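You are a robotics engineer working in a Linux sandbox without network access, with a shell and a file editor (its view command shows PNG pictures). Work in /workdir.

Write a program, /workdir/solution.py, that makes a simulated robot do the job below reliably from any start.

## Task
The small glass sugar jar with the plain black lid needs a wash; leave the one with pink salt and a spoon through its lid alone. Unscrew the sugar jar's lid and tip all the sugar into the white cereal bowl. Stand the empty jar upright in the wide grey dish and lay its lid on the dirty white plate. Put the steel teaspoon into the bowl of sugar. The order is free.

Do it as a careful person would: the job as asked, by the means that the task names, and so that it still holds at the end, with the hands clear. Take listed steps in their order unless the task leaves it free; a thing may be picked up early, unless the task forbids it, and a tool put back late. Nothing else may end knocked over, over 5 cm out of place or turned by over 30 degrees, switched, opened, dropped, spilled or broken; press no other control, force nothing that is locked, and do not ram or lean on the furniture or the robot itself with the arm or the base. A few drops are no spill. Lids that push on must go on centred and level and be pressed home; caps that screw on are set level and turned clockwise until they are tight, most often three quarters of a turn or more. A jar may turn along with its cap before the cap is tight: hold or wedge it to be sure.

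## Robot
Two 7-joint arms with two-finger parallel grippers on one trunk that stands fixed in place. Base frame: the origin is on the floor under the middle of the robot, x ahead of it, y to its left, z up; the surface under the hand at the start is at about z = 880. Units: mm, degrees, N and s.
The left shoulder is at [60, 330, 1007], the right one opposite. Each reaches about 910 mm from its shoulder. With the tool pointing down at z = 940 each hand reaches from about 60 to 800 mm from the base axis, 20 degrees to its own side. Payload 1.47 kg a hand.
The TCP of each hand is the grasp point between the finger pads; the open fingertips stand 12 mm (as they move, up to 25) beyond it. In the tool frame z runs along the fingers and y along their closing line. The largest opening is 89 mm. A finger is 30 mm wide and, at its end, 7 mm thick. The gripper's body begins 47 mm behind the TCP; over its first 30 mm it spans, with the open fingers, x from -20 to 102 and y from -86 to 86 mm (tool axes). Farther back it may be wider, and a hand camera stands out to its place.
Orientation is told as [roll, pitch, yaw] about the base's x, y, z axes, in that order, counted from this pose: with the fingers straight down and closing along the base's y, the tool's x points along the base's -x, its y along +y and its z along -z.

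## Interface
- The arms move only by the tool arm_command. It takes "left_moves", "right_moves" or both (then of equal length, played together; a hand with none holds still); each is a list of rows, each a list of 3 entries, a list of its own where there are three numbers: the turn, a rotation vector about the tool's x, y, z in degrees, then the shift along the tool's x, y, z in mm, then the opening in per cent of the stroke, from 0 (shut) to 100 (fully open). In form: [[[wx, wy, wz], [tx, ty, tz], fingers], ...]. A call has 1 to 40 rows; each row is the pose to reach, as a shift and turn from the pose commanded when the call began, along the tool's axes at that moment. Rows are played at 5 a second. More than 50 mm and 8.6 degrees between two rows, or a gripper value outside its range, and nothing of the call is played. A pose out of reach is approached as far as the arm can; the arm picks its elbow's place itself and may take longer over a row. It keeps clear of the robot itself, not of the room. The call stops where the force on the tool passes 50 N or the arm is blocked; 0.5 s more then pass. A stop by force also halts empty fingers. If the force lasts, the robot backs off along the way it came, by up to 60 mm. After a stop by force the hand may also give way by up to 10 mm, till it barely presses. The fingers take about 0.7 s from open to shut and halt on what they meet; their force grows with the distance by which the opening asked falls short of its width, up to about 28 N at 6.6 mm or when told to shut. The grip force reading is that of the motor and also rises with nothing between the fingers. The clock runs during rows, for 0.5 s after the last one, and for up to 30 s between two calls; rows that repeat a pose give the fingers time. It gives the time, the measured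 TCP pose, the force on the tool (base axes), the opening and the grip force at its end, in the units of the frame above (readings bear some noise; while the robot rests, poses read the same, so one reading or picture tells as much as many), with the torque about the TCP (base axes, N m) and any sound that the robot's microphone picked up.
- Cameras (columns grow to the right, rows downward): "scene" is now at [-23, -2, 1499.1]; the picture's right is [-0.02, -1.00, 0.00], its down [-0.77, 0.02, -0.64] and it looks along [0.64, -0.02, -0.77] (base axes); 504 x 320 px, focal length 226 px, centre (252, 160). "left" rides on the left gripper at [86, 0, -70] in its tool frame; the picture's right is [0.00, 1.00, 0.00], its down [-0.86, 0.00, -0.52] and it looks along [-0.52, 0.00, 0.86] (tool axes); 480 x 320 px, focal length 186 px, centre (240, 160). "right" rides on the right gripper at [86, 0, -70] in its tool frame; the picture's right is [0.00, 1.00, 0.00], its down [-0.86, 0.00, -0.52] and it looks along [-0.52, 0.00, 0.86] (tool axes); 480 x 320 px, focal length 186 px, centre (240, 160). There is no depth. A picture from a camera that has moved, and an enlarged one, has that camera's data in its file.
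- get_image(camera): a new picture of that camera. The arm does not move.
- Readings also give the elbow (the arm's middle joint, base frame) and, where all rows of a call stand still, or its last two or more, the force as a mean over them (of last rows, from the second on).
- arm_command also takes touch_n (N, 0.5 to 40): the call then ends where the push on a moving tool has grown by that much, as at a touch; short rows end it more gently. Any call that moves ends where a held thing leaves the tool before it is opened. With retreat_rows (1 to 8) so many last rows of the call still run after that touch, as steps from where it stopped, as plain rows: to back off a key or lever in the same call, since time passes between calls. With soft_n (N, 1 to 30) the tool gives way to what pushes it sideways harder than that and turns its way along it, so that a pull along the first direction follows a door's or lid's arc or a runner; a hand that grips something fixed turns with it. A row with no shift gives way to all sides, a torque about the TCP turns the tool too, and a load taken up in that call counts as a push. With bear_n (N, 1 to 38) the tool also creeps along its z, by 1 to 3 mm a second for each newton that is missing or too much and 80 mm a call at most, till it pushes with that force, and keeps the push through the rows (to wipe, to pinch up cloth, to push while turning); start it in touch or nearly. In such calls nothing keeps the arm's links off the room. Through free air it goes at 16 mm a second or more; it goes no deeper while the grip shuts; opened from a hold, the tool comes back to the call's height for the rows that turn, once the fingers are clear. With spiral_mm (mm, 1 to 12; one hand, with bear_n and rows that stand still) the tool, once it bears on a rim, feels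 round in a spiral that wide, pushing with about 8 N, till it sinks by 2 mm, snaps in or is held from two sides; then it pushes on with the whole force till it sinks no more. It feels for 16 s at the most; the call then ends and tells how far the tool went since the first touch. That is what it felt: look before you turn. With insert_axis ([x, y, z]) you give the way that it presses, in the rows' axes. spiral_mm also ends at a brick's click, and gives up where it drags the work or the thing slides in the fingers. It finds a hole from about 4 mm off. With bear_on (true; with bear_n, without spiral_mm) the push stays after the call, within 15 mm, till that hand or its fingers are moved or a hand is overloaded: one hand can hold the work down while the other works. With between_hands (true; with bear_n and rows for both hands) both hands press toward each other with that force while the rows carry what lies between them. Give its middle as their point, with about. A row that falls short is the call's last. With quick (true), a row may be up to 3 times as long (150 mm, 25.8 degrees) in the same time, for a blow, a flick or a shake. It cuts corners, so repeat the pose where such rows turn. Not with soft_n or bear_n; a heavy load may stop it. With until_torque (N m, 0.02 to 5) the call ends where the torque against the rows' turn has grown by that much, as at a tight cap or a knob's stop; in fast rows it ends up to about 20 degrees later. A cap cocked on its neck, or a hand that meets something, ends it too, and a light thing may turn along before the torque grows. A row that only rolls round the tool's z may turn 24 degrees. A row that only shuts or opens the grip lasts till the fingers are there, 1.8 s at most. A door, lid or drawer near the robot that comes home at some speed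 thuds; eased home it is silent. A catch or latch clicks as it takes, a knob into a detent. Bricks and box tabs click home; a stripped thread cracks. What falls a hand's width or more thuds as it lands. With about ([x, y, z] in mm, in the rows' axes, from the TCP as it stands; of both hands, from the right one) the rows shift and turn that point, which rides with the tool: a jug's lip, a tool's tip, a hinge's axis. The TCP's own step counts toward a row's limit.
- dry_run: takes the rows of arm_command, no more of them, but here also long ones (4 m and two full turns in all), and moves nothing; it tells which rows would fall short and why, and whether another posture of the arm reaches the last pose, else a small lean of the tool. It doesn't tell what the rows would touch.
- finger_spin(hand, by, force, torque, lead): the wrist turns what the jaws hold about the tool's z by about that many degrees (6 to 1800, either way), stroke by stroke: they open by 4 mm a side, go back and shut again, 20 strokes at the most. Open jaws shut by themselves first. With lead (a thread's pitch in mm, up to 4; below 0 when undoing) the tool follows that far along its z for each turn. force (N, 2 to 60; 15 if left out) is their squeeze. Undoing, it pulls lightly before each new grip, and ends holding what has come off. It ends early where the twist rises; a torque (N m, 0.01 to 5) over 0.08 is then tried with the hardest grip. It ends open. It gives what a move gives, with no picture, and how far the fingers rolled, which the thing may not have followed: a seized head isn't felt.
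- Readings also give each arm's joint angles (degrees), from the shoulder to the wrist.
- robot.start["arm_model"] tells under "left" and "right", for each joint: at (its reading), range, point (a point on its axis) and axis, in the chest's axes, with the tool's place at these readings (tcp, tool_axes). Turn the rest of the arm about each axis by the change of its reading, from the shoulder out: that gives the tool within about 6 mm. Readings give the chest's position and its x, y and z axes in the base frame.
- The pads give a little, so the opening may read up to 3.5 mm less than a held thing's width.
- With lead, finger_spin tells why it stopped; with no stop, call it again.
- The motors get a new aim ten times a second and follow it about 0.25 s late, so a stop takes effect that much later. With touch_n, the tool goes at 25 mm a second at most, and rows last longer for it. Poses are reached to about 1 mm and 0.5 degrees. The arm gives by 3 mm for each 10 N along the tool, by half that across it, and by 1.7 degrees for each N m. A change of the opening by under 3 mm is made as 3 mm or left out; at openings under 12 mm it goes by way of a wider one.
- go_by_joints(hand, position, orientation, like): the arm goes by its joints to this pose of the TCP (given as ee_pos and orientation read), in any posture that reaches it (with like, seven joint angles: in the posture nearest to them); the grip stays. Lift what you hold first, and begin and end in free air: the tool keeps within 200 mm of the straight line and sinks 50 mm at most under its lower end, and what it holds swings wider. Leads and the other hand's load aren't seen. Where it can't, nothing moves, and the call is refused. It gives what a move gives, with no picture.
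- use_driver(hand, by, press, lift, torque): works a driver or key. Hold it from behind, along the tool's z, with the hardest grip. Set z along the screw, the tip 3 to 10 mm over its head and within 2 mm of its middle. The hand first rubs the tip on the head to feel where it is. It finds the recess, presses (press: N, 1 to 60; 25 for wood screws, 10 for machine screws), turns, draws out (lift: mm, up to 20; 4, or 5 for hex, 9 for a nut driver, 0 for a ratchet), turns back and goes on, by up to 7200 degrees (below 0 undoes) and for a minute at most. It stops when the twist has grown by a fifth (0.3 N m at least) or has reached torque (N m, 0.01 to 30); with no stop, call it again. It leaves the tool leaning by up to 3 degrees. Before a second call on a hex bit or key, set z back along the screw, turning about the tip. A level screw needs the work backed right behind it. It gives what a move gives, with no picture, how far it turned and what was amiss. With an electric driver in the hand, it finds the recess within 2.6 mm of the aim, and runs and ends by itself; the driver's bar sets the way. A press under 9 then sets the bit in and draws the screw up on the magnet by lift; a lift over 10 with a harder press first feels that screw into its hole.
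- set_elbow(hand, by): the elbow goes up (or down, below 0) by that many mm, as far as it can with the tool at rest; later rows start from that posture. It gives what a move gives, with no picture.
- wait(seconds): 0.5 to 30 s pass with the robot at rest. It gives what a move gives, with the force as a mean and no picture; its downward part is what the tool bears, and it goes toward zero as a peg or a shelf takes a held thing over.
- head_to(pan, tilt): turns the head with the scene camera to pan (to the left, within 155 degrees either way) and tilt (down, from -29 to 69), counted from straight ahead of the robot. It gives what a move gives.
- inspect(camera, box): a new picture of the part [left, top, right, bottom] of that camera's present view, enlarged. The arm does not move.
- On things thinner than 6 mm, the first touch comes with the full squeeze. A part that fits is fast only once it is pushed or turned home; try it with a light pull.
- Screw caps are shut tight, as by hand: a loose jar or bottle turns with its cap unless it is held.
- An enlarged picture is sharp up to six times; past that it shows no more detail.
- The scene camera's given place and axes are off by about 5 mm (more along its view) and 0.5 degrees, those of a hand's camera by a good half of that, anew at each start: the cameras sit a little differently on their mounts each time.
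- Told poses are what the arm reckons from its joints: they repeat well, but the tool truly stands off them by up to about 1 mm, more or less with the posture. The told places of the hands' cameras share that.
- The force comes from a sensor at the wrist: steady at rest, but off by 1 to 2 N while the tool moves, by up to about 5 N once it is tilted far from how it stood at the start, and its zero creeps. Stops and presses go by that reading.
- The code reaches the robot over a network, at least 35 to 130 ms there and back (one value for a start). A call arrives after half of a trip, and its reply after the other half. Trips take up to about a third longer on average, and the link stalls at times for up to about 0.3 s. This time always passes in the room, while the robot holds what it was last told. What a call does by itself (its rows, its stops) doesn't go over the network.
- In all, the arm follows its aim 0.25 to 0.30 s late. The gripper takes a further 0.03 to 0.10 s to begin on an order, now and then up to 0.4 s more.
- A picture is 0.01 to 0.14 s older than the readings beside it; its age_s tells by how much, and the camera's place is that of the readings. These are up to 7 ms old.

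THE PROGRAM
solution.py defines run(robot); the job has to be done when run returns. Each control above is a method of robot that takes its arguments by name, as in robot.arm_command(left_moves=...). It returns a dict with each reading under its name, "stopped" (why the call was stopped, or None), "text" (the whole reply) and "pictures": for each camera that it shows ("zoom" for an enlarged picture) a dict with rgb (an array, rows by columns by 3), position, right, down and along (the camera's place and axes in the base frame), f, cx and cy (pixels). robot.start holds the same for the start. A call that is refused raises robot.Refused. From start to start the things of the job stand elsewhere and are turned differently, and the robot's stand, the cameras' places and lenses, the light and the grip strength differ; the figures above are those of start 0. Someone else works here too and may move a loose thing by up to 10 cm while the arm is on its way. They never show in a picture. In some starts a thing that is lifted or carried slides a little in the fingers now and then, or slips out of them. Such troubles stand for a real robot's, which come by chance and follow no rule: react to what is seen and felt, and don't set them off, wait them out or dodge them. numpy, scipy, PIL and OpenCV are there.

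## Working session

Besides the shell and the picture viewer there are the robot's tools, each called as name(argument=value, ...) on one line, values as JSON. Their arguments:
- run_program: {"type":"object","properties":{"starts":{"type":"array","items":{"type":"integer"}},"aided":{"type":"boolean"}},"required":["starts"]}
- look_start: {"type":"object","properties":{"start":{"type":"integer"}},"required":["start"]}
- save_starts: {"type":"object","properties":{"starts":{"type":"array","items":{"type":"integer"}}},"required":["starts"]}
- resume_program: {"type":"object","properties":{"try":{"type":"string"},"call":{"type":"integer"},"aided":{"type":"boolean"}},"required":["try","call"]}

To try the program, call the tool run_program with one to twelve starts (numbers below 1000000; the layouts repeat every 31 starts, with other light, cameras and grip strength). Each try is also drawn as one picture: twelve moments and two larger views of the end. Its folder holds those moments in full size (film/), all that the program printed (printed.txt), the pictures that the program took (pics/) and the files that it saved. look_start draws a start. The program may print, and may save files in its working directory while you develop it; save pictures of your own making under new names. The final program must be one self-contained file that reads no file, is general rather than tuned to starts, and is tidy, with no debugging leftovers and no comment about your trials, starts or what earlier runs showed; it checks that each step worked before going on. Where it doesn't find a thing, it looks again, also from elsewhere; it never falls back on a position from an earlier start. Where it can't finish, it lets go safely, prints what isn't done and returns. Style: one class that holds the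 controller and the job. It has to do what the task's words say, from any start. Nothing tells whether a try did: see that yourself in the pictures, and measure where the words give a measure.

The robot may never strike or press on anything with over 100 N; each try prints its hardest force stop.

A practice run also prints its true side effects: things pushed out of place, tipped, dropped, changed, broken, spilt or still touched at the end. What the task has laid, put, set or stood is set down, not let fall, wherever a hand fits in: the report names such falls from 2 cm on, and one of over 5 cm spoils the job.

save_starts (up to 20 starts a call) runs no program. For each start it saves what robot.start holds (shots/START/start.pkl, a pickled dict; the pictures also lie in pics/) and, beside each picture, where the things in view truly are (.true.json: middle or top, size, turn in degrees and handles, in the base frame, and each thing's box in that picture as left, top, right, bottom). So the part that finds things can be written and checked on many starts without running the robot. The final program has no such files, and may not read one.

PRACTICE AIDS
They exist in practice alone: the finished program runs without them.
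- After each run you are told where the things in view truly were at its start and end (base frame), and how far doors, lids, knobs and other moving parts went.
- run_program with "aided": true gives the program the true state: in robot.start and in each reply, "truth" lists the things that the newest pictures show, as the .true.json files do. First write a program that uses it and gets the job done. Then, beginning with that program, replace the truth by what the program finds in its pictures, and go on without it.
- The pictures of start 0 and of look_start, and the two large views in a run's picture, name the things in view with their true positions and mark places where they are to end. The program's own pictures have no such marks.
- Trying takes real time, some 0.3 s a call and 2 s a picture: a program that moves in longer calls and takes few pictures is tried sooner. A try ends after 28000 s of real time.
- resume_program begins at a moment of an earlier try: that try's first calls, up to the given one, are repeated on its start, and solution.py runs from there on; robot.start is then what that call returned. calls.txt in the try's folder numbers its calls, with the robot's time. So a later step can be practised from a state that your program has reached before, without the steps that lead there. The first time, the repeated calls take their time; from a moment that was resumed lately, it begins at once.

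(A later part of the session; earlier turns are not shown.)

run_program(starts=[0,3,6,7,8,9,10,11,14,15,20,27], aided=true)

```text
start 0: the program ran to its end; ended at 246 s after 176 calls; force stops 0; side effects: none; picture: runs/016_start0/film.png
truly, at the start (base frame, mm): sugar jar middle [351.0, -84.0, 932.0], turned 153.0 degrees; cereal bowl middle [371.0, 103.0, 914.0], turned -64.0 degrees; pasta bowl middle [388.0, -315.0, 902.0], turned -170.0 degrees; sugar jar lid middle [351.0, -84.0, 981.0], turned 153.0 degrees; lunch plate middle [601.0, 284.0, 890.0], turned -6.0 degrees; teaspoon middle [697.0, -52.0, 887.0], turned 115.0 degrees
truly, at the end (base frame, mm): sugar jar middle [387.0, -318.0, 939.0], turned 134.0 degrees; cereal bowl middle [371.0, 103.0, 914.0], turned -64.0 degrees; pasta bowl middle [388.0, -315.0, 902.0], turned -170.0 degrees; sugar jar lid middle [607.0, 289.0, 896.0], turned 89.0 degrees; lunch plate middle [601.0, 284.0, 890.0], turned -6.0 degrees; teaspoon middle [379.0, 73.0, 929.0], turned 103.0 degrees; lid middle [580.0, 438.0, 996.0], turned -60.0 degrees; steel pot clip middle [755.0, -588.0, 1259.0], turned -90.0 degrees; frother plunger middle [755.0, -614.0, 1232.0], turned -90.0 degrees
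truly, parts that move: cutlery drawer slides from 0 (shut) to 420 (open) mm: 0 at the start, 0 to 0 on the way, 0 at the end; tea drawer slides from 0 (shut) to 420 (open) mm: 0 at the start, 0 to 0 on the way, 0 at the end; kettle switch turns from 0 (shut) to 14 (open) degrees: 0 at the start, 0 to 0 on the way, 0 at the end; kettle lid turns from 0 (shut) to 82 (open) degrees: -0 at the start, -0 to -0 on the way, -0 at the end; toaster lever slides from 0 (shut) to 76 (open) mm: -0 at the start, -0 to -0 on the way, -0 at the end; utensil drawer slides from 0 (shut) to 420 (open) mm: 0 at the start, 0 to 0 on the way, 0 at the end; spray bottle trigger turns from 0 (shut) to 20 (open) degrees: -0 at the start, -0 to -0 on the way, -0 at the end

start 3: the program ran to its end; ended at 291 s after 209 calls; force stops 0; side effects: none; picture: runs/016_start3/film.png
truly, at the start (base frame, mm): sugar jar middle [631.0, -77.0, 932.0], turned -141.0 degrees; cereal bowl middle [408.0, 107.0, 914.0], turned -17.0 degrees; pasta bowl middle [527.0, -548.0, 902.0], turned -5.0 degrees; sugar jar lid middle [631.0, -77.0, 981.0], turned -141.0 degrees; lunch plate middle [660.0, 165.0, 890.0], turned -62.0 degrees; teaspoon middle [653.0, -180.0, 887.0], turned -178.0 degrees; lid middle [630.0, 388.0, 996.0], turned -60.0 degrees
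truly, at the end (base frame, mm): sugar jar middle [529.0, -549.0, 939.0], turned 170.0 degrees; cereal bowl middle [408.0, 107.0, 914.0], turned -17.0 degrees; pasta bowl middle [527.0, -548.0, 902.0], turned -5.0 degrees; sugar jar lid middle [664.0, 168.0, 896.0], turned 143.0 degrees; lunch plate middle [660.0, 165.0, 890.0], turned -62.0 degrees; teaspoon middle [383.0, 118.0, 928.0], turned -25.0 degrees; lid middle [630.0, 388.0, 996.0], turned -60.0 degrees
truly, parts that move: toaster browning dial turns from 0 (shut) to 250 (open) degrees: 100 at the start, 100 to 100 on the way, 100 at the end; toaster lever slides from 0 (shut) to 76 (open) mm: -0 at the start, -0 to -0 on the way, -0 at the end; kettle lid turns from 0 (shut) to 82 (open) degrees: -0 at the start, -0 to -0 on the way, -0 at the end; kettle switch turns from 0 (shut) to 14 (open) degrees: 0 at the start, 0 to 0 on the way, 0 at the end; tea drawer slides from 0 (shut) to 420 (open) mm: 0 at the start, 0 to 0 on the way, 0 at the end; cutlery drawer slides from 0 (shut) to 420 (open) mm: 0 at the start, 0 to 0 on the way, 0 at the end; utensil drawer slides from 0 (shut) to 420 (open) mm: 0 at the start, 0 to 0 on the way, 0 at the end; spray bottle trigger turns from 0 (shut) to 20 (open) degrees: -0 at the start, -0 to -0 on the way, -0 at the end

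start 6: the program ran to its end; ended at 236 s after 177 calls; force stops 0; side effects: none; picture: runs/016_start6/film.png
truly, at the start (base frame, mm): sugar jar middle [335.0, -144.0, 932.0], turned -77.0 degrees; cereal bowl middle [380.0, 55.0, 914.0], turned 27.0 degrees; pasta bowl middle [378.0, -343.0, 902.0], turned -91.0 degrees; sugar jar lid middle [335.0, -144.0, 981.0], turned -77.0 degrees; lunch plate middle [598.0, 232.0, 890.0], turned 0.0 degrees; teaspoon middle [554.0, -58.0, 887.0], turned -84.0 degrees
truly, at the end (base frame, mm): sugar jar middle [374.0, -345.0, 939.0], turned -108.0 degrees; cereal bowl middle [380.0, 55.0, 914.0], turned 27.0 degrees; pasta bowl middle [378.0, -343.0, 902.0], turned -91.0 degrees; sugar jar lid middle [599.0, 231.0, 896.0], turned -85.0 degrees; lunch plate middle [598.0, 232.0, 890.0], turned 0.0 degrees; teaspoon middle [351.0, 59.0, 928.0], turned -17.0 degrees; lid middle [580.0, 438.0, 996.0], turned -60.0 degrees; steel pot clip middle [755.0, -588.0, 1259.0], turned -90.0 degrees; frother plunger middle [755.0, -614.0, 1232.0], turned -90.0 degrees
truly, parts that move: cutlery drawer slides from 0 (shut) to 420 (open) mm: 0 at the start, 0 to 0 on the way, 0 at the end; tea drawer slides from 0 (shut) to 420 (open) mm: 0 at the start, 0 to 0 on the way, 0 at the end; kettle switch turns from 0 (shut) to 14 (open) degrees: 0 at the start, 0 to 0 on the way, 0 at the end; kettle lid turns from 0 (shut) to 82 (open) degrees: -0 at the start, -0 to -0 on the way, -0 at the end; toaster browning dial turns from 0 (shut) to 250 (open) degrees: 100 at the start, 100 to 100 on the way, 100 at the end; toaster lever slides from 0 (shut) to 76 (open) mm: -0 at the start, -0 to -0 on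 the way, -0 at the end; utensil drawer slides from 0 (shut) to 420 (open) mm: 0 at the start, 0 to 0 on the way, 0 at the end

start 7: the program ran to its end; ended at 276 s after 206 calls; force stops 0; side effects: none; picture: runs/016_start7/film.png
truly, at the start (base frame, mm): sugar jar middle [551.0, 94.0, 932.0], turned 50.0 degrees; cereal bowl middle [458.0, 313.0, 914.0], turned 42.0 degrees; pasta bowl middle [470.0, -270.0, 902.0], turned -90.0 degrees; sugar jar lid middle [551.0, 94.0, 981.0], turned 50.0 degrees; lunch plate middle [725.0, 236.0, 890.0], turned 0.0 degrees; teaspoon middle [717.0, -32.0, 887.0], turned 157.0 degrees; sponge middle [650.0, -255.0, 896.0]
truly, at the end (base frame, mm): sugar jar middle [475.0, -274.0, 939.0], turned -5.0 degrees; cereal bowl middle [458.0, 313.0, 914.0], turned 42.0 degrees; pasta bowl middle [470.0, -270.0, 902.0], turned -90.0 degrees; sugar jar lid middle [726.0, 238.0, 896.0], turned 161.0 degrees; lunch plate middle [725.0, 236.0, 890.0], turned 0.0 degrees; teaspoon middle [480.0, 330.0, 928.0], turned -135.0 degrees; lid middle [630.0, 488.0, 996.0], turned -60.0 degrees
truly, parts that move: cutlery drawer slides from 0 (shut) to 420 (open) mm: 0 at the start, 0 to 0 on the way, 0 at the end; spray bottle trigger turns from 0 (shut) to 20 (open) degrees: -0 at the start, -0 to -0 on the way, -0 at the end; kettle switch turns from 0 (shut) to 14 (open) degrees: 0 at the start, 0 to 0 on the way, 0 at the end; tea drawer slides from 0 (shut) to 420 (open) mm: 0 at the start, 0 to 0 on the way, 0 at the end; kettle lid turns from 0 (shut) to 82 (open) degrees: -0 at the start, -0 to -0 on the way, -0 at the end; toaster browning dial turns from 0 (shut) to 250 (open) degrees: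 100 at the start, 100 to 100 on the way, 100 at the end; toaster lever slides from 0 (shut) to 76 (open) mm: -0 at the start, -0 to -0 on the way, -0 at the end; utensil drawer slides from 0 (shut) to 420 (open) mm: 0 at the start, 0 to 0 on the way, 0 at the end

start 8: the program ran to its end; ended at 273 s after 203 calls; force stops 0; side effects: none; picture: runs/016_start8/film.png
truly, at the start (base frame, mm): sugar jar middle [620.0, -96.0, 932.0], turned 9.0 degrees; cereal bowl middle [459.0, 116.0, 914.0], turned -106.0 degrees; pasta bowl middle [464.0, -447.0, 902.0], turned 88.0 degrees; sugar jar lid middle [620.0, -96.0, 981.0], turned 9.0 degrees; lunch plate middle [722.0, 260.0, 890.0], turned 98.0 degrees; teaspoon middle [680.0, -172.0, 887.0], turned 2.0 degrees; lid middle [630.0, 438.0, 996.0], turned -60.0 degrees; sponge middle [650.0, -305.0, 896.0]
truly, at the end (base frame, mm): sugar jar middle [463.0, -444.0, 939.0], turned -70.0 degrees; cereal bowl middle [459.0, 116.0, 914.0], turned -106.0 degrees; pasta bowl middle [464.0, -447.0, 902.0], turned 88.0 degrees; sugar jar lid middle [719.0, 261.0, 896.0], turned -131.0 degrees; lunch plate middle [722.0, 260.0, 890.0], turned 98.0 degrees; teaspoon middle [455.0, 144.0, 927.0], turned -82.0 degrees; lid middle [630.0, 438.0, 996.0], turned -60.0 degrees
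truly, parts that move: spray bottle trigger turns from 0 (shut) to 20 (open) degrees: -0 at the start, -0 to -0 on the way, -0 at the end; cutlery drawer slides from 0 (shut) to 420 (open) mm: 0 at the start, 0 to 0 on the way, 0 at the end; tea drawer slides from 0 (shut) to 420 (open) mm: 0 at the start, 0 to 0 on the way, 0 at the end; kettle switch turns from 0 (shut) to 14 (open) degrees: 0 at the start, 0 to 0 on the way, 0 at the end; kettle lid turns from 0 (shut) to 82 (open) degrees: -0 at the start, -0 to -0 on the way, -0 at the end; utensil drawer slides from 0 (shut) to 420 (open) mm: 0 at the start, 0 to 0 on the way, 0 at the end

start 9: the program ran to its end; ended at 263 s after 191 calls; force stops 0; side effects: none; picture: runs/016_start9/film.png
truly, at the start (base frame, mm): sugar jar middle [482.0, -200.0, 932.0], turned 88.0 degrees; cereal bowl middle [577.0, 52.0, 914.0], turned -89.0 degrees; pasta bowl middle [498.0, -588.0, 902.0], turned 145.0 degrees; sugar jar lid middle [482.0, -200.0, 981.0], turned 88.0 degrees; lunch plate middle [705.0, 250.0, 890.0], turned -90.0 degrees; teaspoon middle [745.0, -77.0, 887.0], turned -126.0 degrees
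truly, at the end (base frame, mm): sugar jar middle [500.0, -599.0, 939.0], turned 2.0 degrees; cereal bowl middle [577.0, 52.0, 914.0], turned -89.0 degrees; pasta bowl middle [498.0, -588.0, 902.0], turned 145.0 degrees; sugar jar lid middle [701.0, 247.0, 896.0], turned 111.0 degrees; lunch plate middle [705.0, 250.0, 890.0], turned -90.0 degrees; teaspoon middle [561.0, 74.0, 927.0], turned -55.0 degrees; lid middle [630.0, 388.0, 996.0], turned -60.0 degrees
truly, parts that move: cutlery drawer slides from 0 (shut) to 420 (open) mm: 0 at the start, 0 to 0 on the way, 0 at the end; tea drawer slides from 0 (shut) to 420 (open) mm: 0 at the start, 0 to 0 on the way, 0 at the end; toaster browning dial turns from 0 (shut) to 250 (open) degrees: 100 at the start, 100 to 100 on the way, 100 at the end; kettle switch turns from 0 (shut) to 14 (open) degrees: 0 at the start, 0 to 0 on the way, 0 at the end; kettle lid turns from 0 (shut) to 82 (open) degrees: -0 at the start, -0 to -0 on the way, -0 at the end; toaster lever slides from 0 (shut) to 76 (open) mm: -0 at the start, -0 to -0 on the way, -0 at the end; kitchen scale tare button slides from 0 (shut) to 2 (open) mm: -0 at the start, -0 to -0 on the way, -0 at the end; utensil drawer slides from 0 (shut) to 420 (open) mm: 0 at the start, 0 to 0 on the way, 0 at the end

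start 10: the program ran to its end; ended at 235 s after 175 calls; force stops 0; side effects: none; picture: runs/016_start10/film.png
truly, at the start (base frame, mm): sugar jar middle [528.0, 34.0, 932.0], turned 84.0 degrees; cereal bowl middle [465.0, 253.0, 914.0], turned -170.0 degrees; pasta bowl middle [441.0, -250.0, 902.0], turned 86.0 degrees; sugar jar lid middle [528.0, 34.0, 981.0], turned 84.0 degrees; lunch plate middle [697.0, 277.0, 890.0], turned -86.0 degrees; teaspoon middle [656.0, -24.0, 887.0], turned -58.0 degrees
truly, at the end (base frame, mm): sugar jar middle [442.0, -251.0, 939.0], turned 50.0 degrees; cereal bowl middle [465.0, 253.0, 914.0], turned -170.0 degrees; pasta bowl middle [441.0, -250.0, 902.0], turned 86.0 degrees; sugar jar lid middle [703.0, 273.0, 896.0], turned -97.0 degrees; lunch plate middle [697.0, 277.0, 890.0], turned -86.0 degrees; teaspoon middle [461.0, 226.0, 928.0], turned 75.0 degrees; lid middle [630.0, 438.0, 996.0], turned -60.0 degrees
truly, parts that move: cutlery drawer slides from 0 (shut) to 420 (open) mm: 0 at the start, 0 to 0 on the way, 0 at the end; tea drawer slides from 0 (shut) to 420 (open) mm: 0 at the start, 0 to 0 on the way, 0 at the end; kettle switch turns from 0 (shut) to 14 (open) degrees: 0 at the start, 0 to 0 on the way, 0 at the end; kettle lid turns from 0 (shut) to 82 (open) degrees: -0 at the start, -0 to -0 on the way, -0 at the end; toaster browning dial turns from 0 (shut) to 250 (open) degrees: 100 at the start, 100 to 100 on the way, 100 at the end; toaster lever slides from 0 (shut) to 76 (open) mm: -0 at the start, -0 to -0 on the way, -0 at the end; utensil drawer slides from 0 (shut) to 420 (open) mm: 0 at the start, 0 to 0 on the way, 0 at the end

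start 11: the program ran to its end; ended at 250 s after 186 calls; force stops 0; side effects: none; picture: runs/016_start11/film.png
truly, at the start (base frame, mm): sugar jar middle [362.0, -35.0, 932.0], turned 79.0 degrees; cereal bowl middle [384.0, 145.0, 914.0], turned -107.0 degrees; pasta bowl middle [479.0, -575.0, 902.0], turned 175.0 degrees; sugar jar lid middle [362.0, -35.0, 981.0], turned 79.0 degrees; lunch plate middle [625.0, 172.0, 890.0], turned -179.0 degrees; teaspoon middle [677.0, -82.0, 887.0], turned 63.0 degrees
truly, at the end (base frame, mm): sugar jar middle [473.0, -576.0, 939.0], turned 10.0 degrees; cereal bowl middle [384.0, 145.0, 914.0], turned -107.0 degrees; pasta bowl middle [479.0, -575.0, 902.0], turned 175.0 degrees; sugar jar lid middle [626.0, 169.0, 896.0], turned -46.0 degrees; lunch plate middle [625.0, 172.0, 890.0], turned -179.0 degrees; teaspoon middle [388.0, 172.0, 927.0], turned -98.0 degrees; lid middle [580.0, 338.0, 996.0], turned -60.0 degrees
truly, parts that move: toaster browning dial turns from 0 (shut) to 250 (open) degrees: 100 at the start, 100 to 100 on the way, 100 at the end; cutlery drawer slides from 0 (shut) to 420 (open) mm: 0 at the start, 0 to 0 on the way, 0 at the end; tea drawer slides from 0 (shut) to 420 (open) mm: 0 at the start, 0 to 0 on the way, 0 at the end; kettle switch turns from 0 (shut) to 14 (open) degrees: 0 at the start, 0 to 0 on the way, 0 at the end; toaster lever slides from 0 (shut) to 76 (open) mm: -0 at the start, -0 to -0 on the way, -0 at the end; kettle lid turns from 0 (shut) to 82 (open) degrees: -0 at the start, -0 to -0 on the way, -0 at the end; utensil drawer slides from 0 (shut) to 420 (open) mm: 0 at the start, 0 to 0 on the way, 0 at the end; spray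 bottle trigger turns from 0 (shut) to 20 (open) degrees: -0 at the start, -0 to -0 on the way, -0 at the end

start 14: the program ran to its end; ended at 278 s after 202 calls; force stops 0; side effects: none; picture: runs/016_start14/film.png
truly, at the start (base frame, mm): sugar jar middle [388.0, -167.0, 932.0], turned -59.0 degrees; cereal bowl middle [385.0, 221.0, 914.0], turned -131.0 degrees; pasta bowl middle [358.0, -464.0, 902.0], turned -85.0 degrees; sugar jar lid middle [388.0, -167.0, 981.0], turned -59.0 degrees; lunch plate middle [605.0, 250.0, 890.0], turned -90.0 degrees; teaspoon middle [531.0, -22.0, 887.0], turned -105.0 degrees; lid middle [530.0, 388.0, 996.0], turned -60.0 degrees; sponge middle [550.0, -355.0, 896.0]; juice box middle [530.0, 388.0, 939.0], turned -60.0 degrees; plastic beaker middle [645.0, -454.0, 977.0], turned -90.0 degrees; plastic beaker middle [645.0, -454.0, 943.0], turned -90.0 degrees
truly, at the end (base frame, mm): sugar jar middle [359.0, -462.0, 939.0], turned -122.0 degrees; cereal bowl middle [385.0, 221.0, 914.0], turned -131.0 degrees; pasta bowl middle [358.0, -464.0, 902.0], turned -85.0 degrees; sugar jar lid middle [608.0, 253.0, 896.0], turned 122.0 degrees; lunch plate middle [605.0, 250.0, 890.0], turned -90.0 degrees; teaspoon middle [407.0, 240.0, 928.0], turned -138.0 degrees; lid middle [530.0, 388.0, 996.0], turned -60.0 degrees; steel pot clip middle [705.0, -637.0, 1259.0], turned -90.0 degrees; frother plunger middle [705.0, -664.0, 1232.0], turned -90.0 degrees; juice box middle [530.0, 388.0, 939.0], turned -60.0 degrees; cutlery caddy middle [717.0, -668.0, 1212.0], turned -90.0 degrees
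truly, parts that move: toaster browning dial turns from 0 (shut) to 250 (open) degrees: 100 at the start, 100 to 100 on the way, 100 at the end; toaster lever slides from 0 (shut) to 76 (open) mm: -0 at the start, -0 to -0 on the way, -0 at the end; kettle lid turns from 0 (shut) to 82 (open) degrees: -0 at the start, -0 to -0 on the way, -0 at the end; cutlery drawer slides from 0 (shut) to 420 (open) mm: 0 at the start, 0 to 0 on the way, 0 at the end; tea drawer slides from 0 (shut) to 420 (open) mm: 0 at the start, 0 to 0 on the way, 0 at the end; kettle switch turns from 0 (shut) to 14 (open) degrees: 0 at the start, 0 to 0 on the way, 0 at the end; utensil drawer slides from 0 (shut) to 420 (open) mm: 0 at the start, 0 to 0 on the way, 0 at the end; spray bottle trigger turns from 0 (shut) to 20 (open) degrees: -0 at the start, -0 to -0 on the way, -0 at the end

start 15: the program ran to its end; ended at 248 s after 175 calls; force stops 0; side effects: none; picture: runs/016_start15/film.png
truly, at the start (base frame, mm): sugar jar middle [421.0, -80.0, 932.0], turned 146.0 degrees; cereal bowl middle [687.0, -86.0, 914.0], turned 69.0 degrees; pasta bowl middle [457.0, -436.0, 902.0], turned 6.0 degrees; sugar jar lid middle [421.0, -80.0, 981.0], turned 146.0 degrees; lunch plate middle [604.0, 153.0, 890.0], turned -92.0 degrees; teaspoon middle [639.0, -233.0, 887.0], turned 167.0 degrees
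truly, at the end (base frame, mm): sugar jar middle [456.0, -436.0, 939.0], turned 117.0 degrees; cereal bowl middle [687.0, -86.0, 914.0], turned 69.0 degrees; pasta bowl middle [457.0, -436.0, 902.0], turned 6.0 degrees; sugar jar lid middle [601.0, 151.0, 896.0], turned -58.0 degrees; lunch plate middle [604.0, 153.0, 890.0], turned -92.0 degrees; teaspoon middle [712.0, -86.0, 927.0], turned 179.0 degrees; lid middle [630.0, 338.0, 996.0], turned -60.0 degrees
truly, parts that move: cutlery drawer slides from 0 (shut) to 420 (open) mm: 0 at the start, 0 to 0 on the way, 0 at the end; tea drawer slides from 0 (shut) to 420 (open) mm: 0 at the start, 0 to 0 on the way, 0 at the end; kettle switch turns from 0 (shut) to 14 (open) degrees: 0 at the start, 0 to 0 on the way, 0 at the end; toaster browning dial turns from 0 (shut) to 250 (open) degrees: 100 at the start, 100 to 100 on the way, 100 at the end; kettle lid turns from 0 (shut) to 82 (open) degrees: -0 at the start, -0 to -0 on the way, -0 at the end; toaster lever slides from 0 (shut) to 76 (open) mm: -0 at the start, -0 to -0 on the way, -0 at the end; spray bottle trigger turns from 0 (shut) to 20 (open) degrees: -0 at the start, -0 to -0 on the way, -0 at the end; utensil drawer slides from 0 (shut) to 420 (open) mm: 0 at the start, 0 to 0 on the way, 0 at the end

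start 20: the program ran to its end; ended at 377 s after 287 calls; force stops 0; side effects: none; picture: runs/016_start20/film.png
truly, at the start (base frame, mm): sugar jar middle [287.0, -113.0, 932.0], turned 101.0 degrees; cereal bowl middle [347.0, 71.0, 914.0], turned 146.0 degrees; pasta bowl middle [340.0, -383.0, 902.0], turned 1.0 degrees; sugar jar lid middle [287.0, -113.0, 981.0], turned 101.0 degrees; lunch plate middle [605.0, 300.0, 890.0], turned -90.0 degrees; teaspoon middle [557.0, -125.0, 887.0], turned 149.0 degrees; lid middle [530.0, 438.0, 996.0], turned -60.0 degrees
truly, at the end (base frame, mm): sugar jar middle [337.0, -385.0, 939.0], turned 169.0 degrees; cereal bowl middle [347.0, 71.0, 914.0], turned 146.0 degrees; pasta bowl middle [340.0, -383.0, 902.0], turned 1.0 degrees; sugar jar lid middle [605.0, 301.0, 896.0], turned -29.0 degrees; lunch plate middle [605.0, 300.0, 890.0], turned -90.0 degrees; teaspoon middle [372.0, 70.0, 927.0], turned 180.0 degrees; lid middle [530.0, 438.0, 996.0], turned -60.0 degrees; steel pot clip middle [705.0, -588.0, 1259.0], turned -90.0 degrees; frother plunger middle [705.0, -614.0, 1232.0], turned -90.0 degrees; cutlery caddy middle [717.0, -618.0, 1212.0], turned -90.0 degrees; plastic spoon middle [741.0, -604.0, 1234.0], turned 10.0 degrees; juice box middle [530.0, 438.0, 939.0], turned -60.0 degrees
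truly, parts that move: kettle lid turns from 0 (shut) to 82 (open) degrees: -0 at the start, -0 to -0 on the way, -0 at the end; toaster browning dial turns from 0 (shut) to 250 (open) degrees: 100 at the start, 100 to 100 on the way, 100 at the end; kettle switch turns from 0 (shut) to 14 (open) degrees: 0 at the start, 0 to 0 on the way, 0 at the end; tea drawer slides from 0 (shut) to 420 (open) mm: 0 at the start, 0 to 0 on the way, 0 at the end; cutlery drawer slides from 0 (shut) to 420 (open) mm: 0 at the start, 0 to 0 on the way, 0 at the end; spray bottle trigger turns from 0 (shut) to 20 (open) degrees: -0 at the start, -0 to -0 on the way, -0 at the end; toaster lever slides from 0 (shut) to 76 (open) mm: -0 at the start, -0 to -0 on the way, -0 at the end; utensil drawer slides from 0 (shut) to 420 (open) mm: 0 at the start, 0 to 0 on the way, 0 at the end

start 27: the program ran to its end; ended at 254 s after 181 calls; force stops 0; side effects: none; picture: runs/016_start27/film.png
truly, at the start (base frame, mm): sugar jar middle [505.0, 329.0, 932.0], turned -43.0 degrees; cereal bowl middle [242.0, 537.0, 914.0], turned 136.0 degrees; pasta bowl middle [832.0, 38.0, 902.0], turned 97.0 degrees; sugar jar lid middle [505.0, 329.0, 981.0], turned -43.0 degrees; lunch plate middle [357.0, 781.0, 890.0], turned -45.0 degrees; teaspoon middle [667.0, 507.0, 887.0], turned -33.0 degrees
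truly, at the end (base frame, mm): sugar jar middle [832.0, 44.0, 939.0], turned -11.0 degrees; cereal bowl middle [242.0, 537.0, 914.0], turned 136.0 degrees; pasta bowl middle [832.0, 38.0, 902.0], turned 97.0 degrees; sugar jar lid middle [355.0, 786.0, 896.0], turned 75.0 degrees; lunch plate middle [357.0, 781.0, 890.0], turned -45.0 degrees; teaspoon middle [213.0, 531.0, 928.0], turned -11.0 degrees
truly, parts that move: cutlery drawer slides from 0 (shut) to 420 (open) mm: 0 at the start, 0 to 0 on the way, 0 at the end; tea drawer slides from 0 (shut) to 420 (open) mm: 0 at the start, 0 to 0 on the way, 0 at the end; utensil drawer slides from 0 (shut) to 420 (open) mm: 0 at the start, 0 to 0 on the way, 0 at the end; kettle switch turns from 0 (shut) to 14 (open) degrees: 0 at the start, 0 to 0 on the way, 0 at the end; kettle lid turns from 0 (shut) to 82 (open) degrees: -0 at the start, -0 to -0 on the way, -0 at the end; toaster lever slides from 0 (shut) to 76 (open) mm: -0 at the start, -0 to -0 on the way, -0 at the end; toaster browning dial turns from 0 (shut) to 250 (open) degrees: 100 at the start, 100 to 100 on the way, 100 at the end; spray bottle trigger turns from 0 (shut) to 20 (open) degrees: -0 at the start, -0 to -0 on the way, -0 at the end
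```

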